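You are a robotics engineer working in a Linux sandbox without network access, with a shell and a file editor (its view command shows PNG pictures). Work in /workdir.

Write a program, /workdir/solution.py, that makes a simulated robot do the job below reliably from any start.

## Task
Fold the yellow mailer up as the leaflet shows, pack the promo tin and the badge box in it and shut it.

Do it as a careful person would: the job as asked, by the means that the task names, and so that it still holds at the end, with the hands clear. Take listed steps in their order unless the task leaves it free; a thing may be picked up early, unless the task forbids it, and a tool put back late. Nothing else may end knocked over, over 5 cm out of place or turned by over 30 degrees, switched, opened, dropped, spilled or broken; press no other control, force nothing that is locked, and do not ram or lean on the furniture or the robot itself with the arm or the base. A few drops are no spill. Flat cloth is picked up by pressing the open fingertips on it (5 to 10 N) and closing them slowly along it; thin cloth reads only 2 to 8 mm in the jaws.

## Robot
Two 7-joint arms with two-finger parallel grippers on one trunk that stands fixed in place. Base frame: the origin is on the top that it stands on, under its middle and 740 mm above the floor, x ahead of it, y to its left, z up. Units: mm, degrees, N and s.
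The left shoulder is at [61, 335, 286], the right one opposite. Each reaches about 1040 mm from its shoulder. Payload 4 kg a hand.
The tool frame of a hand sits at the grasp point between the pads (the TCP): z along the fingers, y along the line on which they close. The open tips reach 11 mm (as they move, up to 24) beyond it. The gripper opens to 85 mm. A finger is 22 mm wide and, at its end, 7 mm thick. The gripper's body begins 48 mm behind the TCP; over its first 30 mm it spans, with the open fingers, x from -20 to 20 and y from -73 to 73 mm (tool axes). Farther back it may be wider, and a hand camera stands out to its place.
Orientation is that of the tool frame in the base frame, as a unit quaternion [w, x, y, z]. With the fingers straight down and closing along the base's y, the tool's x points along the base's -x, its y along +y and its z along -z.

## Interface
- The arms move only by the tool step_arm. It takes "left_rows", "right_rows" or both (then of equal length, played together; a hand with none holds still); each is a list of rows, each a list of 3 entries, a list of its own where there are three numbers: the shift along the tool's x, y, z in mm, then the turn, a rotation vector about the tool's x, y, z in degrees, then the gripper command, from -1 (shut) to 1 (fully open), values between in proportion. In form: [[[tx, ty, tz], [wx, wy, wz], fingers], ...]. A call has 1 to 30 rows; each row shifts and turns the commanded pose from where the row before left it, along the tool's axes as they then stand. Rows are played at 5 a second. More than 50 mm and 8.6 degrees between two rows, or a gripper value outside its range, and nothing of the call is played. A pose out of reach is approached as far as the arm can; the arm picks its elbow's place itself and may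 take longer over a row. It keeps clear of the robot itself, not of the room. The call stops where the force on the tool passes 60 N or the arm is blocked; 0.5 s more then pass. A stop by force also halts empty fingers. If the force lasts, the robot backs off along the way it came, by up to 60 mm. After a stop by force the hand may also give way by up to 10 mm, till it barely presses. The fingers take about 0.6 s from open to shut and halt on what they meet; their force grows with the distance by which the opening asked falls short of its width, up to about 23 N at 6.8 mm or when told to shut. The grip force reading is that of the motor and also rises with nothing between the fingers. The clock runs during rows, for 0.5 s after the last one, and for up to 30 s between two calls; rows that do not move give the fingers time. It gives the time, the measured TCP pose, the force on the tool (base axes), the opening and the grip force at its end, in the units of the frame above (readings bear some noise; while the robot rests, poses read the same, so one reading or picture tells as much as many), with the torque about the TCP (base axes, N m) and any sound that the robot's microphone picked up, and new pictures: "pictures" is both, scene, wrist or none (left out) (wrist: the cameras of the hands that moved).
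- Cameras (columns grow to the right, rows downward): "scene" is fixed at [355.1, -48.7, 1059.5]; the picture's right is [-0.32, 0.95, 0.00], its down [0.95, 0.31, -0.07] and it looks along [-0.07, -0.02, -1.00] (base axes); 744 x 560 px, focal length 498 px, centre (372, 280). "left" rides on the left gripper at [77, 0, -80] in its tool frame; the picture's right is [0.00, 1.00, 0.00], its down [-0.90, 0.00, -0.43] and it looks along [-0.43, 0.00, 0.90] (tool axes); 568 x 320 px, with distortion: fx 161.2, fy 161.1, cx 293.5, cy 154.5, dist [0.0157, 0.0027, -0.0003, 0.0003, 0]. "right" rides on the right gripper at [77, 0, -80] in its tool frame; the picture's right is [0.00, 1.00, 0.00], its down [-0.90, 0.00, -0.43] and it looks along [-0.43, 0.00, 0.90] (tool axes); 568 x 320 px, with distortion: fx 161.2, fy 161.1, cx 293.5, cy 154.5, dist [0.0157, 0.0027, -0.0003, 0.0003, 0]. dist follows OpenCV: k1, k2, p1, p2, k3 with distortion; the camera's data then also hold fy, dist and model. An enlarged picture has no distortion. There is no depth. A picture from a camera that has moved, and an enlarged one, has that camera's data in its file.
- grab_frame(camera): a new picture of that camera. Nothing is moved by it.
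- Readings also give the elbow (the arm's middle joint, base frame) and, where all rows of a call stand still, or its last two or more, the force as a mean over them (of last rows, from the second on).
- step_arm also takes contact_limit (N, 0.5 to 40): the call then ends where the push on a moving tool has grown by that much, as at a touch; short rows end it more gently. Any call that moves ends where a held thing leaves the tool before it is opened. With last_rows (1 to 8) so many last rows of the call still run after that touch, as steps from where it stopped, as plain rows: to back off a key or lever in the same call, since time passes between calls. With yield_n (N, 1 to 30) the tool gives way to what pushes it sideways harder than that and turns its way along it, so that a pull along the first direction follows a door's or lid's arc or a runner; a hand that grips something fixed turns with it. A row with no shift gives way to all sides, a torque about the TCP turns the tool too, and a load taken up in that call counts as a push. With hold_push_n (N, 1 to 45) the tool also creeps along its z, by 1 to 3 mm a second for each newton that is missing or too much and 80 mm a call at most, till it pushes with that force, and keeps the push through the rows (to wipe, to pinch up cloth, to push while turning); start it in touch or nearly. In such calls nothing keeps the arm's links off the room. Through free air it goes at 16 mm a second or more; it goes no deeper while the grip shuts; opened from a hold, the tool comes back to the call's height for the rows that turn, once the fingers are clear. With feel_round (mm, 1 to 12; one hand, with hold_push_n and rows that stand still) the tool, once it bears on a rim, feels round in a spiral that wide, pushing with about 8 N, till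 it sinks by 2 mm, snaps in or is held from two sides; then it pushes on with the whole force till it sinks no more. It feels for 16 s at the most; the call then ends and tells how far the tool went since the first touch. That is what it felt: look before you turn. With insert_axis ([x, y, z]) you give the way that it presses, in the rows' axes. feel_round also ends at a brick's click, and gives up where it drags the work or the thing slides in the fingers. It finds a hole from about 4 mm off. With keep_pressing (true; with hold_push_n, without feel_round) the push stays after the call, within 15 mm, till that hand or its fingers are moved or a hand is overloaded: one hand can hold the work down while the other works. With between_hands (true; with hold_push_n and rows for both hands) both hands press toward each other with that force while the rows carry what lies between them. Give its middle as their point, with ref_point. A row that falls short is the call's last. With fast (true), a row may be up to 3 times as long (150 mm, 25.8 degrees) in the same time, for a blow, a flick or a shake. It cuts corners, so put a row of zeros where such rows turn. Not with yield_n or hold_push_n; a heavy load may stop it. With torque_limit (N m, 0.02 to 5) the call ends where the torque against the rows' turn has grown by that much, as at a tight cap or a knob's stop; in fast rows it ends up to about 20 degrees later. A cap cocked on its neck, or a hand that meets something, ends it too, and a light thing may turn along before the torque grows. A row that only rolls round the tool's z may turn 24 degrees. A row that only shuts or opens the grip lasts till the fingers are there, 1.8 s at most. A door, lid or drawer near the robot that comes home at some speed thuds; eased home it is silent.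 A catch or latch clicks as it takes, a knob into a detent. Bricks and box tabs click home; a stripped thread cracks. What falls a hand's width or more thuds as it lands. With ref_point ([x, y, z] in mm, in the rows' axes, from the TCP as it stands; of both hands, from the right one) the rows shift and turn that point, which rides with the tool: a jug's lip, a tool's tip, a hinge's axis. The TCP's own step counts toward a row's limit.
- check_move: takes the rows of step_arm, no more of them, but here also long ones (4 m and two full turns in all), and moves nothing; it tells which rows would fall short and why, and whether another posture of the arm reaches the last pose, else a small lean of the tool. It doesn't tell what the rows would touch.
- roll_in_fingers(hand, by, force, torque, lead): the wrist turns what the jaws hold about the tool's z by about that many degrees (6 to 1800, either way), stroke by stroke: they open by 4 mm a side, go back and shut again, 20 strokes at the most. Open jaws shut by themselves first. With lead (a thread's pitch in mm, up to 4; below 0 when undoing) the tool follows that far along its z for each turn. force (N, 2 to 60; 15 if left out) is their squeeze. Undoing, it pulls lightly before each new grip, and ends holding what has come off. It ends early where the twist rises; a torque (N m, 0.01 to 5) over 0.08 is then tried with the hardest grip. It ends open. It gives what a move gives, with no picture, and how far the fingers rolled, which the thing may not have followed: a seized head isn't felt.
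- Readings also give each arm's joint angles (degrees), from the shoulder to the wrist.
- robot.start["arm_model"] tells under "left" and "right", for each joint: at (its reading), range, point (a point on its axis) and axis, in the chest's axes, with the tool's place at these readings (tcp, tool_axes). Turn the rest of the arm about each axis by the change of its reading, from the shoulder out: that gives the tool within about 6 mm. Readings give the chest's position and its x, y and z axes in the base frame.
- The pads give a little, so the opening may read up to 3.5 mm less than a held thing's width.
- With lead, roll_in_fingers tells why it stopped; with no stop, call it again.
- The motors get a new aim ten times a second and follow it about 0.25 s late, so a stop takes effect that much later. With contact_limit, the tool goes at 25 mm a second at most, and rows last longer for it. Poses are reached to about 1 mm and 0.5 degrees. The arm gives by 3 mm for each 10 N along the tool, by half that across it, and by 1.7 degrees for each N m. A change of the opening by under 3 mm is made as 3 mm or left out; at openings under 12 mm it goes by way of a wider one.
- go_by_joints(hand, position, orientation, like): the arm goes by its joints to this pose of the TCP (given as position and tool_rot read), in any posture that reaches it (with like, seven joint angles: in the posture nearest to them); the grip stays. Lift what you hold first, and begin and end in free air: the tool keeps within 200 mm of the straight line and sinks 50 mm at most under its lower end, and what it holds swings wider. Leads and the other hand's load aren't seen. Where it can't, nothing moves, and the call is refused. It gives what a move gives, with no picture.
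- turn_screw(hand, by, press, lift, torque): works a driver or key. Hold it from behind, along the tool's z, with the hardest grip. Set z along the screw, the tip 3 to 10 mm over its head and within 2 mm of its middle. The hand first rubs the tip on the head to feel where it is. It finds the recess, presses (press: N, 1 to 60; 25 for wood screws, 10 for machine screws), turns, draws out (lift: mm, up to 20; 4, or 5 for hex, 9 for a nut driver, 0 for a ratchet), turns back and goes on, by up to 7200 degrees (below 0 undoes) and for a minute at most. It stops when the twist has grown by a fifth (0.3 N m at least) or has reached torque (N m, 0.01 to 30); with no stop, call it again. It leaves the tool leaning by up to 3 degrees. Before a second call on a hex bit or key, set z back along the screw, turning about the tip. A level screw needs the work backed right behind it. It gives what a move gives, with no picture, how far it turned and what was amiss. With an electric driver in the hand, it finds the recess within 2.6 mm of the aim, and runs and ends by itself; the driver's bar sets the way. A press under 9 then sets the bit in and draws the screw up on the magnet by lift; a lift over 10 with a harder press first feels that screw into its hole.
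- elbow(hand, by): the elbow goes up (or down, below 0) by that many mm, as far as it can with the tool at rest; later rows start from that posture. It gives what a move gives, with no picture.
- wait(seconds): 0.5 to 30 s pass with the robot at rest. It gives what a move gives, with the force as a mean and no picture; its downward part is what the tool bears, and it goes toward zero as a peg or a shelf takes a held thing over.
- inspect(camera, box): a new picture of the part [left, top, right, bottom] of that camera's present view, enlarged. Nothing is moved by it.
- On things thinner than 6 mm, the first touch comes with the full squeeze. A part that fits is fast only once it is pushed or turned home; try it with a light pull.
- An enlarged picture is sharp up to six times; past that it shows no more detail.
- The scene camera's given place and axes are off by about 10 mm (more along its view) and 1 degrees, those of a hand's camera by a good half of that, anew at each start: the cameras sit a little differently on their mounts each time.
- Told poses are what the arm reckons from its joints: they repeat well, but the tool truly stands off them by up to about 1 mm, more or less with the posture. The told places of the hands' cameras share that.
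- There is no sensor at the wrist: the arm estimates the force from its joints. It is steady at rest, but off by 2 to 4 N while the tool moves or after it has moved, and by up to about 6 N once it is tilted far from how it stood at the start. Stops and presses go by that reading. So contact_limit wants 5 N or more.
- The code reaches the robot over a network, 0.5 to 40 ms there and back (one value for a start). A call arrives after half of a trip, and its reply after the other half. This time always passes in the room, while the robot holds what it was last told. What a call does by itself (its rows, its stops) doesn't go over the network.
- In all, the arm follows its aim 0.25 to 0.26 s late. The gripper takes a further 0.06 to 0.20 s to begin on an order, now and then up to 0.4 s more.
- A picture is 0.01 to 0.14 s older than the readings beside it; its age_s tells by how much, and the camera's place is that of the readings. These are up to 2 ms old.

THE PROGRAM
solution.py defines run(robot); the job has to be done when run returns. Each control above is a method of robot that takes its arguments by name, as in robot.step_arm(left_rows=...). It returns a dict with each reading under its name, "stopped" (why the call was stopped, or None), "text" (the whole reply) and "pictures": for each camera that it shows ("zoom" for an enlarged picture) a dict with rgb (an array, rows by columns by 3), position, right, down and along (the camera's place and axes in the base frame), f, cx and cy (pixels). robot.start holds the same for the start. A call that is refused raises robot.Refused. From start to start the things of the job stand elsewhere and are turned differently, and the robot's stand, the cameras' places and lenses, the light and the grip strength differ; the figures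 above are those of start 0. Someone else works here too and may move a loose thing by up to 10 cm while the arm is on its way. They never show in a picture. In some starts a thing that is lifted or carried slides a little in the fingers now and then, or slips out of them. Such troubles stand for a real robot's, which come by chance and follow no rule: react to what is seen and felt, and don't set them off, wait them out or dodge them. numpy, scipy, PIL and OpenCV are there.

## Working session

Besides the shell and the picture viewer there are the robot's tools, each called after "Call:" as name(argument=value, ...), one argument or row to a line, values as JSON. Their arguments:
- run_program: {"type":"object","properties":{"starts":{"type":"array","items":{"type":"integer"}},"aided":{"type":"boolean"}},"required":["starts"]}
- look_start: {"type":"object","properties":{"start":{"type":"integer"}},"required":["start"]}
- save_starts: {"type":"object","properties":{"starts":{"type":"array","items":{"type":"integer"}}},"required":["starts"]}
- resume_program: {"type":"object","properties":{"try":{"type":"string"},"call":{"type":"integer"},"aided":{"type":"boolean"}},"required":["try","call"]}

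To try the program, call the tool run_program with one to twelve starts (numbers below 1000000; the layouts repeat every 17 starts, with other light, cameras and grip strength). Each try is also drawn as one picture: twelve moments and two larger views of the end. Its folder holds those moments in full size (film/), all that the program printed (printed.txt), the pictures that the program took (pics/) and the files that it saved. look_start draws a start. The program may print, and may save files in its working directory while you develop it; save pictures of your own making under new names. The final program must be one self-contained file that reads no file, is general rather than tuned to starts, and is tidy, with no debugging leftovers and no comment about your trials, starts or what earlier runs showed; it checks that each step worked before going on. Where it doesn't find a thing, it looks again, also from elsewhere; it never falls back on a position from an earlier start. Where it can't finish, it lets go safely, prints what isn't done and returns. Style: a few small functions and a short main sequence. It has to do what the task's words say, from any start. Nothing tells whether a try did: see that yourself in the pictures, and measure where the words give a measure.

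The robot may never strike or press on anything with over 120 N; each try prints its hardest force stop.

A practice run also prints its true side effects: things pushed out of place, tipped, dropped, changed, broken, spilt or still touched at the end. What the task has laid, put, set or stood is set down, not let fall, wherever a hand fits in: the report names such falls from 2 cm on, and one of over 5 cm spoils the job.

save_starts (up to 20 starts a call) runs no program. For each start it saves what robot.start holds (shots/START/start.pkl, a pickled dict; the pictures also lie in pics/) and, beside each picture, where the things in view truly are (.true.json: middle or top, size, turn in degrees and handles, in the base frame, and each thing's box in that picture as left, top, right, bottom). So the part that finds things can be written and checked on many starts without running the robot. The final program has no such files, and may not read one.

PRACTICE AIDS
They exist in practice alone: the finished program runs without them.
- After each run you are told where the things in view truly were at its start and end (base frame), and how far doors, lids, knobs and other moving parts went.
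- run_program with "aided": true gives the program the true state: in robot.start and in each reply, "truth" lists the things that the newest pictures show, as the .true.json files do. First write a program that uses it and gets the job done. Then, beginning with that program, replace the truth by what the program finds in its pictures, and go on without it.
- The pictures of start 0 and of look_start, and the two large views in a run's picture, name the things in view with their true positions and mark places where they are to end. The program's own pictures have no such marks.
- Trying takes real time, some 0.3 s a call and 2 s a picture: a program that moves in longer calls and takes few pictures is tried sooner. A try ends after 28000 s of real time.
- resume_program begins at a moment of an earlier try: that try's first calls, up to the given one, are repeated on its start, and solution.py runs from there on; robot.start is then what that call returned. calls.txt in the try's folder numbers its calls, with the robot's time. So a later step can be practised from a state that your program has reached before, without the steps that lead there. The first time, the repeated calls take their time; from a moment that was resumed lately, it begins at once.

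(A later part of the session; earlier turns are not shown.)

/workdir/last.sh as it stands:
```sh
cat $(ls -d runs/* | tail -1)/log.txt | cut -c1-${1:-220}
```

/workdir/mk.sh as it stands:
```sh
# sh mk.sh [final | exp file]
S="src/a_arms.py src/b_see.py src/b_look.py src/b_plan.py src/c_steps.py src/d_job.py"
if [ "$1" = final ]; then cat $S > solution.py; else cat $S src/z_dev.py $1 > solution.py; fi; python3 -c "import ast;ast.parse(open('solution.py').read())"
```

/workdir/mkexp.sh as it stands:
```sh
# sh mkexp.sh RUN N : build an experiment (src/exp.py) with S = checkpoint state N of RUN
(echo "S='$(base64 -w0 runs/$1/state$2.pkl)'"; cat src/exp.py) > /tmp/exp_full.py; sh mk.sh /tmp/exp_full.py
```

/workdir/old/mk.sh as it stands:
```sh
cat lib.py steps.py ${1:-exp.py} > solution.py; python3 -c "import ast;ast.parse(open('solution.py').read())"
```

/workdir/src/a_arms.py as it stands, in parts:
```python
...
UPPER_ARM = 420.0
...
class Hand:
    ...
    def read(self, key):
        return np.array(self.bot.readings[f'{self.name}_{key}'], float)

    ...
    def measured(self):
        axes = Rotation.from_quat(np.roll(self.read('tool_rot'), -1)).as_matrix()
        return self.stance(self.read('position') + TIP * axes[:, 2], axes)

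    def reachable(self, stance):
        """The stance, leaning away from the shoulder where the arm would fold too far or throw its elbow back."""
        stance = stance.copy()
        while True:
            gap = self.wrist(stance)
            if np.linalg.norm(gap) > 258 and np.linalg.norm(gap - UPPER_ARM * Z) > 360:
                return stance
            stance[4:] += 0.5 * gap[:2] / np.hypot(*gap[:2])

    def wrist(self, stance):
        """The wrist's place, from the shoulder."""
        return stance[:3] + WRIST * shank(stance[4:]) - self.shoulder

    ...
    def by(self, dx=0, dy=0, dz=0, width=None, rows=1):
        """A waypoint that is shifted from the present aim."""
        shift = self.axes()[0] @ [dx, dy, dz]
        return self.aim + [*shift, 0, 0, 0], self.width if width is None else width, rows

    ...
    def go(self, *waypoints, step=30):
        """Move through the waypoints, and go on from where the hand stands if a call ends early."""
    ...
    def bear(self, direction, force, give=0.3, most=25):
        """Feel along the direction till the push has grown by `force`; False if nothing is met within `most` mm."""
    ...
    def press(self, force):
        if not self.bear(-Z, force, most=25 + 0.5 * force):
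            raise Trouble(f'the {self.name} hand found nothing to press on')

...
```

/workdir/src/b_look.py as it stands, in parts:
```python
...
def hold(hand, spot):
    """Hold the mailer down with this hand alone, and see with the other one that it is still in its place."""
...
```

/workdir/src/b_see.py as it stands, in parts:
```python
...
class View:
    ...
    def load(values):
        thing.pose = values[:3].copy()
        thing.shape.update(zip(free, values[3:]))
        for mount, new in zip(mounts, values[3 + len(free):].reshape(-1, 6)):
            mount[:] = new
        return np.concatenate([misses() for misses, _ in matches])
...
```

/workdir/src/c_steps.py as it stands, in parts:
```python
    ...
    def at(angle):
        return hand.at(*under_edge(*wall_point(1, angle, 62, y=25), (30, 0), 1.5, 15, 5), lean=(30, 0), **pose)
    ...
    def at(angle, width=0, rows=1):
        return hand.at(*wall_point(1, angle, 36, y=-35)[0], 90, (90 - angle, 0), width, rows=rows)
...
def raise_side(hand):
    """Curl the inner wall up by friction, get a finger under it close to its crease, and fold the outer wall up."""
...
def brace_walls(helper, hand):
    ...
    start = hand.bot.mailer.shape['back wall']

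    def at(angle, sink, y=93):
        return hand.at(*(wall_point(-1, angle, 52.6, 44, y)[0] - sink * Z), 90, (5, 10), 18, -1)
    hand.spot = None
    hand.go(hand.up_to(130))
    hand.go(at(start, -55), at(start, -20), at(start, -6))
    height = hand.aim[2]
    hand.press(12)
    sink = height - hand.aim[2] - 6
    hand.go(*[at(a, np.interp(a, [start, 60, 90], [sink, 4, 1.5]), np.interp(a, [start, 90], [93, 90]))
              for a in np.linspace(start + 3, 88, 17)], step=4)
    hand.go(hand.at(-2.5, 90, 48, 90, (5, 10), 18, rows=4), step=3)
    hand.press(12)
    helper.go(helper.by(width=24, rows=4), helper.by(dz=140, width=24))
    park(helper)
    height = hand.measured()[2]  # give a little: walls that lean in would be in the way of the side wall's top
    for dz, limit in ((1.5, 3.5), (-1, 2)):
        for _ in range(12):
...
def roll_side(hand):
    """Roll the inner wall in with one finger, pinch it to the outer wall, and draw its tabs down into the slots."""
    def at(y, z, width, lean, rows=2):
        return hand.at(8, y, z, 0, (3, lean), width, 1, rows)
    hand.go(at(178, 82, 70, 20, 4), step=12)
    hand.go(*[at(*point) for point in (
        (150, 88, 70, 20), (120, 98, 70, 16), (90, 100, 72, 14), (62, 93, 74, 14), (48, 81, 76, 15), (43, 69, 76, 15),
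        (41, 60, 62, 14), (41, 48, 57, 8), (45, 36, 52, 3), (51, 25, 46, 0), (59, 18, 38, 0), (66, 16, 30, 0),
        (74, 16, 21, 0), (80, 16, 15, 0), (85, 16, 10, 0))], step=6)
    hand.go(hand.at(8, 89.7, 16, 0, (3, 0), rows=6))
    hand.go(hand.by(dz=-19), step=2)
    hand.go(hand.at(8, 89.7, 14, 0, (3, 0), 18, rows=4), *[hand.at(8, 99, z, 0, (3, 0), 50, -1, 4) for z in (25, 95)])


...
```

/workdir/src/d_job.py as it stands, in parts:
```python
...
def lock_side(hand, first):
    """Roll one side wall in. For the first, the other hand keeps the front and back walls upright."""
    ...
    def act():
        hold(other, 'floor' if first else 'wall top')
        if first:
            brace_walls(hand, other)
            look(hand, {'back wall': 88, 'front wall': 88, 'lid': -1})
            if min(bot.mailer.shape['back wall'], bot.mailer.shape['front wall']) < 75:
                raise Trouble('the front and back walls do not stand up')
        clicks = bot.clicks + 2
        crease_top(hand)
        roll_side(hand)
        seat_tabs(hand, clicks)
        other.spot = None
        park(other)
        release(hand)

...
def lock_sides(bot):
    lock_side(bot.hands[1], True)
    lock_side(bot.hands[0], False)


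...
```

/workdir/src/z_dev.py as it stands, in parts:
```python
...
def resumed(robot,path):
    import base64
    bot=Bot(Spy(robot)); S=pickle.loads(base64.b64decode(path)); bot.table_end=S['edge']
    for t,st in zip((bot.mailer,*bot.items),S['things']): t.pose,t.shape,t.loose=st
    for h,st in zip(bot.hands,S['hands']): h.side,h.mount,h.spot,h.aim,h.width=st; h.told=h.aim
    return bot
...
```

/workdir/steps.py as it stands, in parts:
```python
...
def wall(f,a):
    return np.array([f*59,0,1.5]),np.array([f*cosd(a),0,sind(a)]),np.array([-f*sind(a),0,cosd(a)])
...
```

```bash
cd /workdir && sed -n 1,48p runs/058_start27/log.txt | grep -v "^==.*q0\.[0-5]" | cut -c1-190; python3 -c "
import pickle;d=pickle.load(open('shots/0/start.pkl','rb'));print([j['range'] for j in d['arm_model']['left']['joints']] if 'joints' in d['arm_model']['left'] else d['arm_model']['left'])"
```

```text
#3 overview+4 L[261.4 -10.5 238.6] F[0.0 0.0 0.6]   M[258,-135,2|-23|0] 
#5 overview+4 L[287.1 -40.0 238.4] F[0.8 0.0 -0.5]   M[258,-135,2|-23|0] 
#7 overview+4 L[250.4 209.2 239.9] F[-0.3 -0.8 -0.3]   M[258,-135,2|-23|0] 
#9 park+5 L[370.0 280.4 190.1] F[-0.5 -1.2 1.4]   M[258,-135,2|-23|0] 
#10 overview+4 R[260.3 70.3 239.6] F[1.7 1.4 2.4]   M[258,-135,2|-23|0] 
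#12 overview+4 R[285.8 39.6 239.2] F[-0.7 -1.3 2.4]   M[258,-135,2|-23|0] 
#14 overview+4 R[250.1 291.1 239.6] F[0.3 0.4 2.9]   M[258,-135,2|-23|0] 
#16 park+5 R[370.4 280.3 189.2] F[1.4 -0.2 1.5]   M[258,-135,2|-23|0] 
== #16 shot5 mailer q0.94 err[-0.3 0.2 -0.5]
== #16 shot5 promo tin q0.89 err[-0.7 -0.4 -0.1]
== #16 shot5 badge box q0.95 err[-1.7 -0.3 -1.2]
CHECKPOINT 16 fold
#18 hold+7 R[-28.4 14.8 6.5] F[1.5 1.1 1.5]    
#20 hold+8 R[-28.4 15.6 2.2] F[-0.2 1.2 44.7]  bear True  
== #21 shot6 mailer q1.00 err[-0.8 1.8 -0.5]
#22 fold_front_wall+3 L[113.8 26.6 2.2] F[0.9 -0.8 1.1] w29.9 (45)  M[1,-1,2|0|0] 
#26 fold_front_wall+3 L[114.9 26.6 1.7] F[-0.1 0.3 5.0] w29.9 (45) bear True M[1,-1,2|0|0] 
#31 fold_front_wall+3 L[105.4 27.7 2.3] F[17.0 -0.5 0.2] w32.0 (45) bear True  
#32 fold_front_wall+4 L[90.2 27.9 42.3] F[13.3 2.2 6.1] w31.6 (45)  fw=40 
#33 fold_front_wall+5 L[120.0 27.5 9.6] F[0.9 -0.6 4.0] w29.9 (45)  fw=15 
#34 fold_front_wall+9 L[21.2 27.2 55.1] F[2.1 -1.4 -0.1] w30.3 (45)  fw=118 
#35 fold_front_wall+10 L[75.2 27.2 43.2] F[-1.2 0.3 -0.3] w29.9 (45)  fw=59 
#36 fold_front_wall+11 L[95.0 26.4 62.8] F[-0.7 0.7 0.2] w29.9 (45)   
#37 park+5 L[-8.0 303.4 189.7] F[-0.3 -0.9 1.0] (45)   
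== #38 shot7 mailer q0.97 err[-0.6 0.8 0.1] fw59
CHECKPOINT 38 fold_front_and_back
#39 release+3 R[-28.7 15.7 148.5] F[0.8 -0.6 0.0]    
#40 park+5 R[214.3 214.8 189.4] F[0.6 -0.6 1.7]    
#41 turn_blank+2 R[145.1 153.5 248.9] F[0.7 0.0 0.9]    
== #42 shot8 mailer q0.98 err[-0.7 1.2 0.1] fw59
   ! t120.2  left hand out of reach, approached as far as the arm can: row 13 (row 13: joint 6 at its end (1 is at the shoulder); short by 23.0 mm and 5.0 degrees)
   ! t121.7  left hand out of reach, approached as far as the arm can: row 1
   ! t122.9  left hand out of reach, approached as far as the arm can: row 1 (row 1: joint 6 at its end (1 is at the shoulder); short by 24.0 mm and 4.0 degrees)
   ! t124.3  left hand out of reach, approached as far as the arm can: row 1
   ! t125.1  left hand out of reach, approached as far as the arm can: row 1 (row 1: joint 6 at its end (1 is at the shoulder); short by 23.0 mm and 4.0 degrees)
   ! t125.9  left hand out of reach, approached as far as the arm can: row 1
   ! t126.6  left hand out of reach, approached as far as the arm can: row 1 (row 1: joint 6 at its end (1 is at the shoulder); short by 23.0 mm and 4.0 degrees)
   ! t127.4  left hand out of reach, approached as far as the arm can: row 1
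   ! t128.1  left hand out of reach, approached as far as the arm can: row 1 (row 1: joint 6 at its end (1 is at the shoulder); short by 23.0 mm and 4.0 degrees)
   ! t128.9  left hand out of reach, approached as far as the arm can: row 1
   ! t129.6  left hand out of reach, approached as far as the arm can: row 1 (row 1: joint 6 at its end (1 is at the shoulder); short by 23.0 mm and 4.0 degrees)
   ! t130.4  left hand out of reach, approached as far as the arm can: row 1
#54 drag+6 L[111.1 -13.5 129.5] F[-1.7 -0.7 -0.4] w40.1  TROUBLE  J[51, 76, -38, 10, 21, 118, -125]
LET GO Trouble('the left hand does not get on')
#55 let_go+11 L[111.1 -13.5 129.5] F[-1.8 -0.8 -0.5] w64.9    J[51, 76, -38, 10, 21, 118, -125]
   ! t132.8  left hand out of reach, approached as far as the arm can: row 1 (row 1: joint 6 at its end (1 is at the shoulder); short by 10.0 mm and 0.0 degrees)
   ! t133.6  left hand out of reach, approached as far as the arm can: row 1
{'at': [6.52, 19.95, -29.91, 85.61, 10.1, 77.05, 142.86], 'range': [[-175.0, 175.0], [-126.0, 126.0], [-175.0, 175.0], [2.0, 145.0], [-175.0, 175.0], [-117.0, 117.0], [-175.0, 175.0]], 'point': [[60.0, 330.0, -128.3], [60.6, 335.3, 0.0], [132.6, 333.5, 197.8], [200.3, 320.2, 396.6], [358.6, 192.3, 351.3], [440.8, 129.8, 327.7], [441.0, 129.6, 160.2]], 'axis': [[0.0, 0.0, -1.0], [0.1135, 0.9935, 0.0], [0.3389, -0.0387, 0.94], [0.564, 0.808, -0.1701], [0.7767, -0.5891, -0.2228], [0.6044, 0.7967, 0.0008], [0.0016, -0.0001, -1.0]], 'slides': [False, False, False, False, False, False, False], 'tcp': [441.2, 129.6, 18.2], 'tool_axes': [[-1.0, 0.0008, -0.0016], [0.0008, 1.0, -0.0001], [0.0016, -0.0001, -1.0]]}
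```

```bash
cd /workdir && awk '/CHECKPOINT.*raise_sides|CHECKPOINT/{n++} n>=8 && n<=10' runs/058_start20/log.txt | cut -c1-170; grep -n CHECKPOINT runs/058_start20/log.txt | head -12; echo; for d in runs/05[458]_*; do echo "$d $(grep -h 'roll_side+10' $d/log.txt | sed 's/.*roll_side+10//' | cut -c1-75 | tr '\n' '|')"; done
```

```text
CHECKPOINT 97 fold
#98 raise_side+8 L[1.5 215.9 4.5] F[2.1 1.4 -0.3] w29.9 (26)  M[1,-2,2|-1|0] 
#102 raise_side+8 L[1.5 216.2 2.1] F[3.3 0.7 4.9] w29.9 (26) bear True M[1,-2,2|-1|0] 
#107 raise_side+8 L[1.4 210.2 1.9] F[1.4 8.1 4.9] w31.3 (26) bear True M[1,-2,2|-1|0] 
#108 raise_side+9 L[2.0 181.3 60.2] F[2.7 8.4 5.8] w30.9 (26)  liw=44 lwt=15 M[1,-2,2|-1|0] 
#109 raise_side+10 L[2.0 219.2 19.7] F[0.5 1.6 2.5] w43.9 (27)  liw=16 lwt=2 M[1,-2,2|-1|0] 
#111 raise_side+11 L[0.8 35.4 89.1] F[2.5 2.2 0.9] w43.9 (26)  lbe=110 lfe=115 liw=27 low=106 lwt=10 M[1,-2,2|-1|0] 
#112 raise_side+12 L[1.5 130.8 85.0] F[0.9 0.2 0.6] w43.9 (26)  lbe=81 lfe=88 liw=19 low=50 lwt=4 M[1,-2,2|-1|0] 
#113 raise_side+13 L[1.0 179.6 140.7] F[0.7 2.1 -0.4] w43.9 (27)  M[1,-2,2|-1|0] 
#114 park+5 L[-19.9 219.0 199.7] F[2.0 -1.4 -1.2] (26)  M[1,-2,2|-1|0] 
== #115 shot19 mailer q0.92 err[-0.0 -2.6 0.9] lbe86/81 rbe82 lfe87 rfe91 liw27/19 low52 bw40 fw49
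CHECKPOINT 115 fold
#116 release+3 R[2.1 60.9 149.7] F[0.8 -2.9 -1.1]   M[-0,-3,2|-1|0] 
#117 park+5 R[-16.9 218.8 199.6] F[0.4 -3.2 0.6]   M[-0,-3,2|-1|0] 
#118 hold+7 L[2.0 44.4 7.7] F[1.3 0.2 -0.2]   M[-0,-3,2|-1|0] 
#121 hold+8 L[1.2 44.2 2.4] F[3.2 2.2 25.9]  bear True M[-0,-3,2|-1|0] 
== #122 shot20 mailer q0.99 err[0.8 -1.4 0.5] lbe81 rbe82 lfe87 rfe92 liw27/19 low52 bw40 fw48
#123 raise_side+8 R[2.4 214.7 3.8] F[-0.9 -3.6 -0.7] w29.9 (26)  M[1,-1,2|-1|0] 
#126 raise_side+8 R[1.8 214.5 1.9] F[-0.5 -2.8 4.7] w29.9 (26) bear True M[1,-1,2|-1|0] 
#132 raise_side+8 R[1.9 206.8 1.8] F[-1.0 5.3 2.1] w31.3 (26) bear True M[1,-1,2|-1|0] 
#133 raise_side+9 R[1.7 177.6 58.6] F[-1.0 3.1 4.3] w30.9 (26)  riw=46 rwt=14 M[1,-1,2|-1|0] 
#134 raise_side+10 R[1.7 217.3 18.4] F[-0.2 -0.7 0.5] w43.9 (26)  riw=19 rwt=2 M[1,-1,2|-1|0] 
#136 raise_side+11 R[1.6 33.5 88.8] F[-0.4 -1.1 0.7] w43.9 (26)  rbe=109 rfe=114 riw=28 row=105 rwt=9 M[1,-1,2|-1|0] 
#137 raise_side+12 R[1.8 128.0 85.4] F[-1.0 -4.6 -2.0] w43.9 (26)  rbe=81 rfe=87 riw=20 row=49 rwt=4 M[1,-1,2|-1|0] 
#138 raise_side+13 R[2.7 179.5 140.1] F[-0.6 -2.9 -1.1] w43.9 (26)  M[1,-1,2|-1|0] 
#139 park+5 R[-17.1 218.3 199.9] F[-1.0 -4.3 -0.3] (26)  M[1,-1,2|-1|0] 
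== #140 shot21 mailer q0.81 err[0.3 -1.3 0.3] lbe78 rbe83 lfe87 rfe94/87 liw27/19 riw21 low52 row51 bw40 fw49
CHECKPOINT 140 lock_side
#142 brace_walls+4 R[80.9 46.5 26.0] F[-1.3 -2.3 -0.4] w64.9 (26)   
#143 brace_walls+5 R[59.8 47.9 31.9] F[-0.4 -1.6 4.7] w2.7 (26)  fw=89 
#144 brace_walls+13 L[2.5 44.7 129.7] F[1.6 1.5 -1.8] (4)  M[1,-2,2|-0|0] 
#146 brace_walls+14 L[-61.7 92.9 72.4] F[0.9 0.9 1.8] w18.0 (4)  M[1,-2,2|-0|0] 
#153 brace_walls+16 L[-62.9 94.5 66.8] F[0.7 3.2 14.2] w19.0 (4) bear True lbe=79 M[1,-2,2|-0|0] 
   ! t344.5 stopped in row 5 (left hand): the held thing left the tool; the commanded pose is now the measured one 
#155 brace_walls+18 L[-8.2 90.1 55.3] F[2.9 0.5 6.6] w17.3 (4)  lbe=82 low=40 
#156 brace_walls+20 L[-3.9 89.3 52.6] F[2.5 2.5 11.9] w17.3 (3)  low=25 rbe=86 
#163 brace_walls+21 L[-5.5 88.1 47.1] F[2.9 2.5 23.9] w20.1 (3) bear True bw=92 low=2 
#164 brace_walls+22 R[59.0 49.7 170.9] F[0.2 -1.1 -0.9] w24.1 (22)  fw=92 lid=-6 
#166 park+5 R[-20.2 219.5 200.1] F[-1.1 -3.1 0.2] (21)   
#167 brace_walls+28 L[-5.2 88.4 45.9] F[2.6 1.2 17.3] w20.1    
#168 brace_walls+28 L[-5.1 88.6 45.8] F[2.3 1.1 15.1] w20.1    
#169 brace_walls+28 L[-4.7 88.7 45.8] F[2.0 0.6 12.6] w19.7    
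#170 brace_walls+28 L[-4.4 89.2 45.8] F[1.7 0.6 8.2] w19.7   low=6 M[1,-0,3|-0|1] 
#171 brace_walls+28 L[-4.1 89.3 46.1] F[1.3 0.3 6.5] w19.7   M[1,-0,3|-0|1] 
#172 brace_walls+28 L[-3.3 90.4 46.9] F[1.9 0.3 4.8] w19.0   low=13 lid=-3 M[1,-0,3|-0|1] 
#173 brace_walls+28 L[-3.5 90.7 48.1] F[1.9 1.1 4.6] w18.4   fw=90 
#174 brace_walls+28 L[-4.0 90.9 49.2] F[1.6 1.7 4.1] w18.0   bw=89 
#175 brace_walls+28 L[-3.6 91.1 50.4] F[1.3 0.7 4.0] w17.7    
#176 brace_walls+28 L[-4.1 91.1 50.6] F[1.5 1.4 4.2] w17.7    
#177 brace_walls+28 L[-4.1 90.9 49.7] F[1.0 1.3 5.7] w18.0    
#178 brace_walls+28 L[-4.2 91.0 48.9] F[1.3 1.1 6.5] w18.4    
#179 brace_walls+28 L[-4.4 91.0 47.8] F[1.6 0.9 6.8] w18.4    
== #180 shot22 mailer q0.92 err[1.3 -1.8 0.7] lbe79 rbe84 lfe89 rfe92 liw27/18 riw25 low52/15 row49 bw88 fw93 lid1
#181 crease_top+4 R[8.3 164.2 58.3] F[1.0 0.8 0.2] (7)  M[1,-2,2|-1|0] 
#182 crease_top+5 R[8.2 76.6 71.9] F[0.4 -0.1 6.6] (7)  rbe=90 rfe=90 riw=42 row=90 rwt=42 M[1,-3,2|-1|0] 
#183 crease_top+6 R[8.4 75.5 75.4] F[-0.5 -3.7 0.9] (7)  riw=23 rwt=49 M[1,-3,2|-1|0] 
#184 crease_top+7 R[8.9 180.0 90.3] F[-0.3 -2.9 -0.7] (6)  riw=20 row=50 rwt=39 M[1,-3,2|-1|0] 
#185 roll_side+4 R[8.3 208.2 62.7] F[-1.5 -3.6 -1.1] w70.0 (6)  M[1,-3,2|-1|0] 
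#187 roll_side+5 R[7.4 88.4 18.7] F[-2.2 -5.5 4.1] w13.9 (6)  riw=104 row=90 rwt=71 
#188 roll_side+9 R[7.6 90.4 18.7] F[-2.4 -2.1 4.1] w9.5 (6)  riw=109 
   ! t408.4  heard: click, click
#189 roll_side+10 R[7.0 89.9 11.6] F[1.2 2.8 39.5] w9.5 (6)  riw=99 rwt=81 
#190 roll_side+11 R[8.3 73.4 92.1] F[-0.7 -1.0 -0.5] w50.3 (6)   
#191 seat_tabs+3 R[7.1 88.2 72.6] F[-1.2 -2.7 1.4] (6)   
#195 seat_tabs+4 R[6.5 87.2 65.0] F[-0.4 -2.3 34.6] (6) bear True riw=86 rwt=94 
#197 park+5 L[-22.2 220.5 199.1] F[2.0 0.6 0.1] (34)   
#198 release+3 R[6.2 88.8 111.0] F[-0.6 -1.5 -1.0]   M[2,1,2|-1|0] 
#199 park+5 R[-19.1 220.5 200.6] F[-0.4 -2.6 -0.7]   lfe=84 M[2,1,2|-1|0] 
== #200 shot23 mailer q0.91 err[2.0 -2.1 0.3] lbe82 rbe86 lfe91/84 rfe88 liw22 riw90 low26/15 row87 rwt90 bw88 fw93 lid1
13:CHECKPOINT 16 fold
27:CHECKPOINT 42 fold_front_and_back
44:CHECKPOINT 59 fold
55:CHECKPOINT 70 fold
61:CHECKPOINT 75 fold
67:CHECKPOINT 80 fold
78:CHECKPOINT 92 fold
84:CHECKPOINT 97 fold
95:CHECKPOINT 115 fold
111:CHECKPOINT 140 lock_side
153:CHECKPOINT 200 lock_side

runs/054_start23  R[7.0 89.9 13.9] F[4.7 7.1 40.9] w9.6 (9)   | L[7.1 90.7 11.7] F[0.9 6.8 42.7] w9.2 (35)   |
runs/054_start28  R[7.5 90.4 3.8] F[-0.5 5.5 20.8] w9.2 (8)  low=47 riw=104 | L[6.8 90.7 7.8] F[1.7 5.5 30.9] w9.2 (32)  liw=99 lwt=82 |
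runs/054_start32  R[6.8 89.3 9.5] F[1.5 3.8 32.8] w9.7 (8)  fw=90 low=46 | L[8.5 90.2 7.1] F[1.0 2.9 33.8] w9.2 (35)  liw=98 lwt=82 |
runs/054_start4  R[7.5 90.1 9.8] F[2.7 9.4 33.0] w9.2 (7)  riw=100 rwt=80 M[-2,-0,2|-0|0] | L[7.5 90.9 9.3] F[4.0 8.3 37.3] w9.2 (35)  liw=99 lwt=81 |
runs/055_start34  R[8.7 91.1 8.0] F[2.8 1.5 33.9] w9.2 (9)  riw=99 rwt=82 M[0,2,2|-0|0] | L[6.7 91.1 8.5] F[1.9 8.4 34.6] w9.2 (33)  liw=98 lwt=82 M[-1,-2,2|-0|0] |
runs/055_start35  R[7.9 88.7 8.2] F[1.2 1.6 33.3] w9.5 (7)  riw=98 rwt=82 M[1,-2,2|-1|0] | L[6.7 90.7 7.3] F[2.9 4.5 27.8] w9.1 (36)  liw=98 lwt=82 |
runs/055_start36  R[6.8 90.1 4.1] F[1.2 2.5 24.4] w9.2 (8)  riw=100 rwt=80 M[-4,-0,2|0|0] | L[8.3 92.4 3.3] F[-1.1 6.2 26.4] w9.6 (38)  liw=99 lwt=81 M[-3,-2,2|2|0] |
runs/055_start39  R[11.4 88.3 10.3] F[1.8 4.4 34.5] w9.4 (7)  riw=98 rwt=82 M[1,-1,2|0|0] | L[10.6 88.5 11.7] F[6.1 -0.8 42.4] w9.4 (35)  liw=98 lwt=82 |
runs/055_start41  R[7.4 89.4 11.3] F[2.8 3.2 40.8] w9.1 (6)  riw=99 rwt=81 M[-1,-1,2|0|0] | L[8.4 90.3 13.0] F[5.9 1.7 41.8] w9.1 (31)  liw=99 lwt=81 M[-1,-0,2|0|0] |
runs/055_start43  R[8.5 91.0 5.7] F[1.1 6.9 28.4] w9.2 (7)  riw=99 rwt=81 M[-2,1,2|-0|0] | L[6.1 90.1 4.9] F[0.5 6.3 24.0] w9.5 (35)  liw=99 lwt=82 M[1,1,2|-1|0] |
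runs/058_start20  R[7.0 89.9 11.6] F[1.2 2.8 39.5] w9.5 (6)  riw=99 rwt=81 | L[5.6 89.0 10.6] F[3.6 6.6 34.1] w3.7 (34)  M[1,-2,2|-1|0] | L[6.8 89.0 10.3] F[6.1 5.8 33.2] w3.7 (34)  lfe=92 | L[7.6 89.3 9.4] F[4.3 9.2 35.9] w3.7 (35)  lfe=93 M[-0,-2,2|-1|0] | L[9.3 89.7 9.3] F[4.0 8.6 34.1] w3.7 (33)   | L[10.4 90.0 10.6] F[4.2 10.7 34.3] w3.7 (35)  M[3,-2,2|-1|0] |
runs/058_start24  R[9.6 88.1 13.2] F[3.7 2.3 45.1] w9.2 (7)  riw=99 rwt=82 M[1,-2,2|0|0] | L[7.4 90.2 11.4] F[4.4 6.3 44.6] w9.2 (32)  liw=100 lwt=81 |
runs/058_start27 
runs/058_start29  R[8.9 88.7 15.8] F[3.0 3.3 48.3] w9.2 (7)  riw=99 rwt=82 M[-2,-1,2|0|0] | L[6.6 90.3 11.5] F[4.3 7.1 36.8] w9.2 (35)  liw=99 lwt=82 M[2,-1,2|0|0] |
runs/058_start31  R[6.6 89.6 5.1] F[3.1 2.3 30.8] w9.2 (7)  riw=99 rwt=81 | L[5.3 89.8 10.4] F[2.2 6.6 33.1] w9.2 (34)  liw=99 lwt=81 |
runs/058_start33  R[7.5 89.0 15.8] F[4.0 6.8 50.0] w9.1 (8)  M[-4,-1,2|-1|0] | L[7.7 89.6 10.7] F[2.1 4.6 40.6] w9.6 (38)  liw=98 lwt=82 |
runs/058_start47  R[7.4 89.2 8.1] F[1.2 4.3 32.9] w9.2 (8)  riw=98 rwt=82 M[-2,-1,2|0|0] | L[7.2 90.1 8.6] F[4.0 4.5 32.2] w9.7 (37)  liw=98 lwt=82 M[-2,1,2|-0|0] |
```

```bash
cd /workdir && python3 - <<'P'
p='src/a_arms.py'; s=open(p).read()
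old=s[s.index("    def reachable(self, stance):"):s.index("    def wrist(self, stance):")]
new='''    def reachable(self, stance):
        """The stance, leaning so that the arm neither stretches or folds too far nor throws its elbow back."""
        stance = stance.copy()
        for _ in range(150):
            gap = self.wrist(stance)
            stretched = np.linalg.norm(gap) > 705
            if not stretched and np.linalg.norm(gap) > 258 and np.linalg.norm(gap - UPPER_ARM * Z) > 360:
                break
            stance[4:] += (-0.5 if stretched else 0.5) * gap[:2] / np.hypot(*gap[:2])
        return stance

'''
s=s.replace(old,new); open(p,'w').write(s)
p='src/c_steps.py'; s=open(p).read()
s=s.replace("def at(angle, sink, y=93):","def at(angle, sink, y=96):")
old=s[s.index("    hand.go(*[at(a, np.interp(a, [start, 60, 90]"):s.index("    hand.press(12)\n    helper.go")]
new='''    # The finger draws the ear inward on the way, or the ear would come down on the side wall.
    hand.go(*[at(a, np.interp(a, [start, 60, 90], [sink, 4, 1.5]), np.interp(a, [start, 72], [96, 88]))
              for a in np.linspace(start + 3, 88, 17)], step=4)
    hand.go(hand.at(-2.5, 88, 48, 90, (5, 10), 18, rows=4), step=3)
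'''
s=s.replace(old,new)
s=s.replace('''    hand.go(hand.by(dz=-19), step=2)
''','''    hand.bear(-Z, 32, most=19)
    hand.go((hand.measured(), 0, 3))
''')
open(p,'w').write(s)
p='src/d_job.py'; s=open(p).read()
s=s.replace('''        hold(other, 'floor' if first else 'wall top')
        if first:
''','''        hold(other, 'floor' if first else 'wall top')
        if bot.mailer.shape[outer] < 32:
            raise_side(hand)
        if first:
''')
open(p,'w').write(s)
P
cat > src/exp.py <<'P'
def run(robot):
    bot=resumed(robot,S); L,R=bot.hands
    lock_side(L,False)
P
sh mkexp.sh 058_start20 200
```

```text
(no output)
```

Call:
resume_program(
  try="058_start20",
  call=200,
  aided=true,
)

```text
start 20: the program ran to its end; ended at 507 s after 42 calls; force stops 0; side effects: none; picture: runs/059_start20/film.png
truly, at the start (base frame, mm): yellow mailer middle [228.0, -77.0, 2.0], turned 103.0 degrees; promo tin middle [152.0, 239.0, 10.0], turned -137.0 degrees; yellow mailer inside top [224.0, -78.0, 3.0], turned 103.0 degrees; badge box middle [205.0, -372.0, 10.0], turned -47.0 degrees; yellow mailer front wall middle [316.0, -56.0, 2.0], turned to 0.0 degrees (shut 90.0, open 0.0); yellow mailer left inner wall middle [273.0, -266.0, 2.0], turned to 0.0 degrees (shut 90.0, open 0.0); yellow mailer right front ear middle [288.0, 57.0, 2.0], turned to -0.0 degrees (shut 90.0, open 0.0); yellow mailer left front ear middle [342.0, -169.0, 2.0], turned to -0.0 degrees (shut 90.0, open 0.0); yellow mailer left wall top middle [265.0, -232.0, 2.0], turned to 0.0 degrees (shut 90.0, open 0.0); yellow mailer left outer wall middle [257.0, -198.0, 2.0], turned to -0.0 degrees (shut 90.0, open 0.0)
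truly, at the end (base frame, mm): yellow mailer middle [331.0, -17.0, 2.0], turned -89.0 degrees; promo tin middle [152.0, 239.0, 10.0], turned -137.0 degrees; yellow mailer inside top [335.0, -17.0, 3.0], turned -89.0 degrees; badge box middle [205.0, -372.0, 10.0], turned -47.0 degrees; yellow mailer left lid wing middle [391.0, 89.0, 123.0], turned to -1.3 degrees (shut 90.0, open 0.0); yellow mailer right lid wing middle [395.0, -121.0, 123.0], turned to -0.4 degrees (shut 90.0, open 0.0); yellow mailer left wall top middle [329.0, 73.0, 64.0], turned to 93.4 degrees (shut 90.0, open 0.0); yellow mailer right wall top middle [333.0, -107.0, 64.0], turned to 93.9 degrees (shut 90.0, open 0.0); yellow mailer tuck flap middle [396.0, -16.0, 207.0], turned to 0.5 degrees (shut 90.0, open 0.0); yellow mailer left outer wall middle [329.0, 76.0, 33.0], turned to 89.6 degrees (shut 90.0, open 0.0); yellow mailer right outer wall middle [333.0, -111.0, 33.0], turned to 89.6 degrees (shut 90.0, open 0.0); yellow mailer left back ear middle [363.0, 74.0, 32.0], turned to 89.5 degrees (shut 90.0, open 0.0); yellow mailer left inner wall middle [329.0, 69.0, 33.0], turned to 85.9 degrees (shut 90.0, open 0.0); yellow mailer right back ear middle [366.0, -107.0, 32.0], turned to 89.5 degrees (shut 90.0, open 0.0); yellow mailer right inner wall middle [333.0, -103.0, 33.0], turned to 85.5 degrees (shut 90.0, open 0.0); yellow mailer left front ear middle [297.0, 72.0, 32.0], turned to 89.5 degrees (shut 90.0, open 0.0)
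truly, parts that move: yellow mailer front wall turns from 90 (shut) to 0 (open) degrees: 0 at the start, 0 to 113.2 on the way, 89.9 at the end; yellow mailer left inner wall turns from 90 (shut) to 0 (open) degrees: 0 at the start, 0 to 109.1 on the way, 85.9 at the end; yellow mailer right front ear turns from 90 (shut) to 0 (open) degrees: -0 at the start, -0 to 171.9 on the way, 90 at the end; yellow mailer left front ear turns from 90 (shut) to 0 (open) degrees: -0 at the start, -0 to 171.9 on the way, 89.5 at the end; yellow mailer left wall top turns from 90 (shut) to 0 (open) degrees: 0 at the start, -1.8 to 94.2 on the way, 93.4 at the end; yellow mailer left outer wall turns from 90 (shut) to 0 (open) degrees: -0 at the start, -0.1 to 105.7 on the way, 89.6 at the end; yellow mailer right inner wall turns from 90 (shut) to 0 (open) degrees: 0 at the start, 0 to 109.1 on the way, 85.5 at the end; yellow mailer right wall top turns from 90 (shut) to 0 (open) degrees: 0 at the start, 0 to 94.2 on the way, 93.9 at the end
```

```bash
cd /workdir && sh last.sh 170 | head -50
```

```text
CHECKPOINT 0 lock_side
#1 hold+7 R[6.9 88.3 72.8] F[-0.5 -4.3 1.1]   bw=90 fw=90 liw=18 rbe=90 rfe=90 riw=86 row=90 rwt=93 M[2,-2,2|-0|0] 
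#4 hold+8 R[6.7 87.5 65.2] F[1.2 -1.4 34.9]  bear True M[2,-2,2|-0|0] 
== #5 shot0 mailer q0.92 err[1.7 -1.1 0.6] lbe83 lfe92 liw17 low19 lid-2
#6 raise_side+8 L[-1.4 217.1 4.1] F[1.8 0.9 2.8] w29.9 (34)  liw=7 
#9 raise_side+8 L[-1.2 217.3 2.0] F[2.6 1.3 7.3] w29.9 (34) bear True  
#14 raise_side+8 L[-1.0 209.4 1.9] F[1.2 8.4 5.8] w30.9 (34) bear True lbe=79 M[1,-2,2|-1|0] 
#15 raise_side+9 L[-1.8 178.7 58.0] F[1.1 -0.1 -0.4] w29.9 (35)  lfe=84 liw=21 low=22 lwt=5 
#16 raise_side+10 L[-1.3 219.1 18.5] F[0.2 1.0 1.3] w43.9 (35)  liw=18 
#18 raise_side+11 L[-2.1 35.7 89.2] F[1.0 2.7 2.5] w44.5 (34)  lbe=90 liw=42 low=90 lwt=29 M[1,-2,2|-1|0] 
#19 raise_side+12 L[-1.3 131.8 85.2] F[1.8 1.3 2.0] w43.9 (34)  lbe=84 lfe=88 liw=20 low=45 lwt=11 M[1,-2,2|-1|0] 
#20 raise_side+13 L[-2.0 181.2 140.2] F[0.2 2.2 -1.5] w43.9 (35)  M[1,-2,2|-1|0] 
#21 crease_top+4 L[5.8 165.4 57.3] F[-1.3 3.6 1.0] (34)  liw=24 low=37 M[1,-2,2|-1|0] 
#22 crease_top+5 L[6.6 77.3 69.7] F[0.8 4.2 6.1] (34)  lbe=90 liw=36 low=90 lwt=56 M[1,-2,2|-1|0] 
#23 crease_top+6 L[6.7 76.6 73.7] F[2.6 -0.6 0.3] (34)  liw=25 low=88 M[1,-2,2|-1|0] 
#24 crease_top+7 L[7.5 180.2 89.1] F[1.1 -0.1 0.3] (35)  liw=19 low=43 lwt=40 M[1,-2,2|-1|0] 
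#25 roll_side+4 L[6.0 208.6 62.1] F[1.3 -0.7 0.6] w70.4 (35)  M[1,-2,2|-1|0] 
#27 roll_side+5 L[6.2 87.0 17.4] F[0.7 -3.6 2.9] w20.1 (35)  liw=86 low=89 lwt=82 M[1,-2,2|-1|0] 
#28 roll_side+9 L[6.3 91.8 17.5] F[2.4 -0.1 7.2] w9.5 (34)  liw=109 lwt=71 M[1,-2,2|-1|0] 
   ! t489.8  heard: click, click
#31 roll_side+10 L[5.9 91.6 14.5] F[4.1 2.9 36.9] w9.5 (34) bear True liw=98 lwt=82 
#32 roll_side+11 L[5.9 91.6 14.4] F[2.4 -2.2 4.2] w9.2 (35)   
#33 roll_side+12 L[6.9 74.3 91.7] F[0.8 -0.7 -1.6] w50.3 (35)   
#34 seat_tabs+3 L[5.7 89.6 71.5] F[-0.4 -1.2 1.3] (35)   
#38 seat_tabs+4 L[5.3 88.0 65.1] F[1.3 0.8 36.1] (34) bear True liw=86 lwt=94 
#39 park+5 R[-19.4 219.9 201.3] F[0.5 -2.9 0.5] (36)   
#40 release+3 L[5.8 89.2 110.2] F[2.2 -0.8 -1.8]   M[2,-2,2|-1|0] 
#41 park+5 L[-21.0 221.0 199.8] F[1.6 0.0 -0.6]   M[2,-2,2|-1|0] 
== #42 shot1 mailer q0.93 err[1.6 -1.4 0.7] lbe87 lfe91 liw90 low90 lwt90 lid-3
```

```bash
cd /workdir && cat > src/exp.py <<'P'
def run(robot):
    bot=resumed(robot,S); L,R=bot.hands
    lock_sides(bot)
P
sh mkexp.sh 058_start20 140
```

```text
(no output)
```

Call:
resume_program(
  try="058_start20",
  call=140,
  aided=true,
)

```text
start 20: the program ran to its end; ended at 482 s after 89 calls; force stops 0; side effects: none; picture: runs/060_start20/film.png
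truly, at the start (base frame, mm): yellow mailer middle [228.0, -77.0, 2.0], turned 103.0 degrees; promo tin middle [152.0, 239.0, 10.0], turned -137.0 degrees; yellow mailer inside top [224.0, -78.0, 3.0], turned 103.0 degrees; badge box middle [205.0, -372.0, 10.0], turned -47.0 degrees; yellow mailer front wall middle [316.0, -56.0, 2.0], turned to 0.0 degrees (shut 90.0, open 0.0); yellow mailer left inner wall middle [273.0, -266.0, 2.0], turned to 0.0 degrees (shut 90.0, open 0.0); yellow mailer right front ear middle [288.0, 57.0, 2.0], turned to -0.0 degrees (shut 90.0, open 0.0); yellow mailer left front ear middle [342.0, -169.0, 2.0], turned to -0.0 degrees (shut 90.0, open 0.0); yellow mailer left wall top middle [265.0, -232.0, 2.0], turned to 0.0 degrees (shut 90.0, open 0.0); yellow mailer left outer wall middle [257.0, -198.0, 2.0], turned to -0.0 degrees (shut 90.0, open 0.0)
truly, at the end (base frame, mm): yellow mailer middle [332.0, -12.0, 2.0], turned -89.0 degrees; promo tin middle [152.0, 239.0, 10.0], turned -137.0 degrees; yellow mailer inside top [336.0, -12.0, 3.0], turned -89.0 degrees; badge box middle [205.0, -372.0, 10.0], turned -47.0 degrees; yellow mailer left lid wing middle [392.0, 94.0, 123.0], turned to -1.3 degrees (shut 90.0, open 0.0); yellow mailer right lid wing middle [394.0, -116.0, 123.0], turned to -0.4 degrees (shut 90.0, open 0.0); yellow mailer left wall top middle [330.0, 79.0, 64.0], turned to 93.0 degrees (shut 90.0, open 0.0); yellow mailer right wall top middle [333.0, -102.0, 64.0], turned to 94.0 degrees (shut 90.0, open 0.0); yellow mailer tuck flap middle [395.0, -11.0, 207.0], turned to 0.6 degrees (shut 90.0, open 0.0); yellow mailer left outer wall middle [330.0, 82.0, 33.0], turned to 89.6 degrees (shut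 90.0, open 0.0); yellow mailer right outer wall middle [333.0, -105.0, 33.0], turned to 89.6 degrees (shut 90.0, open 0.0); yellow mailer left back ear middle [364.0, 79.0, 32.0], turned to 89.5 degrees (shut 90.0, open 0.0); yellow mailer right back ear middle [366.0, -101.0, 32.0], turned to 89.5 degrees (shut 90.0, open 0.0); yellow mailer left inner wall middle [330.0, 75.0, 33.0], turned to 86.3 degrees (shut 90.0, open 0.0); yellow mailer right inner wall middle [333.0, -98.0, 33.0], turned to 85.3 degrees (shut 90.0, open 0.0); yellow mailer left front ear middle [297.0, 78.0, 32.0], turned to 89.5 degrees (shut 90.0, open 0.0)
truly, parts that move: yellow mailer front wall turns from 90 (shut) to 0 (open) degrees: 0 at the start, 0 to 113.2 on the way, 89.7 at the end; yellow mailer left inner wall turns from 90 (shut) to 0 (open) degrees: 0 at the start, 0 to 109 on the way, 86.3 at the end; yellow mailer right front ear turns from 90 (shut) to 0 (open) degrees: -0 at the start, -0 to 171.9 on the way, 90 at the end; yellow mailer left front ear turns from 90 (shut) to 0 (open) degrees: -0 at the start, -0 to 171.9 on the way, 89.5 at the end; yellow mailer left wall top turns from 90 (shut) to 0 (open) degrees: 0 at the start, 0 to 94.1 on the way, 93 at the end; yellow mailer left outer wall turns from 90 (shut) to 0 (open) degrees: -0 at the start, -0.1 to 105.7 on the way, 89.6 at the end; yellow mailer right inner wall turns from 90 (shut) to 0 (open) degrees: 0 at the start, 0 to 109.7 on the way, 85.3 at the end; yellow mailer right wall top turns from 90 (shut) to 0 (open) degrees: 0 at the start, 0 to 94.2 on the way, 94 at the end
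```

```bash
cd /workdir && sh last.sh 150 | head -60
```

```text
CHECKPOINT 0 lock_side
#2 brace_walls+4 R[81.9 46.3 26.1] F[0.3 -1.9 0.7] w64.9 (26)  bw=40 fw=48 lbe=81 lfe=88 liw=19 low=49 lwt=4 rbe=81 rfe=87 riw=20 row=49 rwt=4 
#3 brace_walls+5 R[59.5 47.5 32.2] F[1.0 0.9 8.9] w2.7 (26)  fw=89 
#4 brace_walls+13 L[2.7 44.5 130.0] F[1.4 -0.2 -1.7] (5)  M[0,-2,2|-0|0] 
#6 brace_walls+14 L[-61.5 95.3 72.1] F[1.0 0.6 0.4] w18.0 (7)  M[0,-2,2|-0|0] 
#11 brace_walls+16 L[-61.6 94.9 66.7] F[2.3 1.2 11.5] w18.7 (6) bear True M[0,-2,2|-0|0] 
#12 brace_walls+19 L[-6.0 86.8 53.8] F[1.8 -0.1 6.3] w18.0 (6)  bw=89 lbe=92 rbe=86 M[0,-2,2|-0|0] 
#13 brace_walls+21 L[-3.0 86.2 51.7] F[-0.0 1.2 10.5] w18.4 (3)  bw=92 M[0,-2,2|-0|0] 
#16 brace_walls+22 L[-3.6 86.0 51.0] F[1.7 2.0 22.4] w19.0 (5) bear True M[0,-2,2|-0|0] 
#17 brace_walls+23 R[61.3 47.7 169.6] F[-1.7 -2.4 -1.3] w24.1 (21)  lid=-4 M[0,-2,2|-0|0] 
#19 park+5 R[-18.2 217.8 198.7] F[0.0 -3.4 1.4] (21)  M[0,-2,2|-0|0] 
#20 brace_walls+29 L[-3.7 85.8 50.7] F[0.6 0.2 17.2] w19.7   M[0,-2,2|-0|0] 
#21 brace_walls+29 L[-2.9 85.9 50.7] F[1.0 -0.1 15.4] w18.7   M[0,-2,2|-0|0] 
#22 brace_walls+29 L[-1.9 86.4 50.8] F[0.3 -1.4 10.7] w18.4   M[0,-2,2|-0|0] 
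#23 brace_walls+29 L[-1.7 86.9 50.8] F[0.6 -1.0 8.5] w18.4   M[0,-2,2|-0|0] 
#24 brace_walls+29 L[-1.3 86.9 51.1] F[0.6 -0.3 5.9] w18.4   M[0,-2,2|-0|0] 
#25 brace_walls+29 L[-1.9 87.3 51.6] F[0.9 -0.4 4.7] w18.0   M[0,-2,2|-0|0] 
#26 brace_walls+29 L[-2.1 87.0 52.7] F[-0.2 -0.1 3.4] w18.0   bw=90 lid=-1 M[0,-2,2|-0|0] 
#27 brace_walls+29 L[-2.5 88.0 54.2] F[0.5 -1.0 2.7] w18.0   bw=85 fw=86 M[0,-2,2|-0|0] 
#28 brace_walls+29 L[-1.7 88.0 55.0] F[0.8 -0.9 1.7] w18.0   M[0,-2,2|-0|0] 
#29 brace_walls+29 L[-1.6 87.9 54.9] F[0.8 -0.8 2.7] w18.0   bw=82 M[0,-2,2|-0|0] 
#30 brace_walls+29 L[-1.7 87.6 54.5] F[1.1 -0.7 4.8] w17.7   M[0,-2,2|-0|0] 
#31 brace_walls+29 L[-1.7 87.8 54.2] F[2.1 -1.4 5.6] w17.7   M[0,-2,2|-0|0] 
#32 brace_walls+29 L[-2.1 87.6 53.7] F[2.2 -1.1 6.8] w17.7   M[0,-2,2|-0|0] 
#33 brace_walls+29 L[-2.3 87.6 52.3] F[2.3 -0.9 6.8] w18.0   M[0,-2,2|-0|0] 
== #34 shot0 mailer q0.91 err[-0.3 -2.3 0.8] lbe80/92 rbe84 lfe89 rfe93 liw27/18 riw16 low56/49 row51 bw82 fw92 lid3
#35 crease_top+4 R[10.4 162.9 57.2] F[-0.8 0.1 0.8] (7)  rbe=82 M[-0,-2,2|-1|0] 
#36 crease_top+5 R[10.4 75.1 70.8] F[0.2 -0.6 7.1] (7)  lbe=95 rbe=90 rfe=90 riw=39 row=90 rwt=48 M[-0,-5,2|-1|0] 
#37 crease_top+6 R[10.0 73.8 73.8] F[-0.1 -2.5 -2.6] (6)  riw=24 row=88 rwt=55 M[-0,-5,2|-1|0] 
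#38 crease_top+7 R[10.6 177.5 88.7] F[-0.5 -3.5 0.7] (6)  bw=85 riw=20 row=50 rwt=43 M[-0,-5,2|-1|0] 
#39 roll_side+4 R[10.2 206.4 62.6] F[1.4 -3.1 -1.0] w70.0 (6)  M[-0,-5,2|-1|0] 
#41 roll_side+5 R[9.8 85.9 16.9] F[-1.5 -6.0 2.9] w12.2 (6)  fw=90 lbe=92 riw=107 row=90 rwt=70 M[-0,-3,2|-1|0] 
#42 roll_side+9 R[10.0 87.4 16.9] F[-1.7 -3.3 6.3] w9.2 (6)  low=46 riw=110 M[-0,-2,2|-1|0] 
   ! t401.8  heard: click, click
#48 roll_side+10 R[9.7 87.3 9.9] F[-3.7 -2.7 31.8] w9.5 (5) bear False riw=97 rwt=84 M[-0,-2,2|-1|0] 
#49 roll_side+11 R[10.6 86.9 10.0] F[-3.5 0.5 3.4] w9.2 (5)  M[-0,-3,2|-1|0] 
#50 roll_side+12 R[10.2 71.6 92.1] F[-0.4 -3.3 -2.6] w50.3 (5)  M[1,-3,2|-1|0] 
#51 seat_tabs+3 R[9.1 86.2 71.4] F[-0.7 -1.1 1.4] (5)  M[1,-3,2|-1|0] 
#54 seat_tabs+4 R[8.6 84.8 65.4] F[1.3 0.4 34.0] (5) bear True riw=86 rwt=94 M[1,-3,2|-1|0] 
#56 park+5 L[-20.4 219.4 197.6] F[2.3 -0.5 -1.2] (35)  M[1,-3,2|-1|0] 
#57 release+3 R[9.0 85.9 109.7] F[-1.6 -2.2 0.0]   M[1,-3,2|-1|0] 
#58 park+5 R[-16.8 217.3 199.3] F[-0.7 -4.2 -1.3]   lbe=84 M[1,-3,2|-1|0] 
== #59 shot1 mailer q0.96 err[0.9 -2.6 -0.0] lbe83 rbe85 lfe91 rfe88 liw22 riw90 low50 row88 rwt90 bw86 fw93 lid2
CHECKPOINT 59 lock_side
#60 hold+7 R[8.4 85.6 71.8] F[-1.0 -1.7 0.4]   M[1,-3,2|0|0] 
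#64 hold+8 R[8.4 85.0 65.1] F[-1.1 0.7 35.1]  bear True M[1,-3,2|0|0] 
== #65 shot2 mailer q0.83 err[3.0 -1.4 0.1] lbe84 lfe89 liw37/18 low40 lid-4
#66 crease_top+4 L[7.9 164.6 56.5] F[-0.2 4.9 2.9] (35)  liw=26 low=43 lwt=7 M[3,-2,2|-0|0] 
#67 crease_top+5 L[8.9 77.4 68.4] F[1.0 3.7 6.1] (34)  lbe=90 lfe=90 liw=35 low=90 lwt=60 M[3,-2,2|-0|0] 
#68 crease_top+6 L[9.2 75.3 72.1] F[0.4 -0.6 -1.3] (34)  liw=24 M[3,-2,2|-0|0] 
#69 crease_top+7 L[9.3 179.9 87.3] F[0.5 -0.3 0.1] (34)  liw=19 low=50 lwt=42 M[3,-2,2|-0|0] 
#70 roll_side+4 L[8.4 208.0 59.9] F[1.5 0.7 -0.2] w70.4 (35)  M[3,-2,2|-0|0] 
#72 roll_side+5 L[9.0 88.9 16.9] F[-0.1 3.4 6.2] w14.3 (34)  liw=102 low=90 lwt=72 M[3,-2,2|-0|0] 
#73 roll_side+9 L[8.9 91.5 16.4] F[1.2 4.7 11.6] w9.2 (34)  liw=109 M[3,-2,2|-0|0] 
   ! t463.6  heard: click, click
#79 roll_side+10 L[8.6 91.5 10.1] F[1.6 5.5 38.3] w9.2 (34) bear False liw=95 lwt=85 M[3,-2,2|-0|0] 
#80 roll_side+11 L[8.6 91.6 10.0] F[-0.4 2.1 11.2] w9.2 (35)  M[3,-2,2|-0|0] 
#81 roll_side+12 L[9.4 73.8 89.5] F[0.6 -1.0 -1.0] w50.3 (34)  M[3,-2,2|-0|0] 
#82 seat_tabs+3 L[7.3 89.2 68.8] F[0.7 -0.9 0.5] (34)  M[3,-2,2|-0|0] 
#85 seat_tabs+4 L[7.0 88.0 65.0] F[2.7 2.3 34.2] (34) bear True liw=86 lwt=94 M[3,-2,2|-0|0] 
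```

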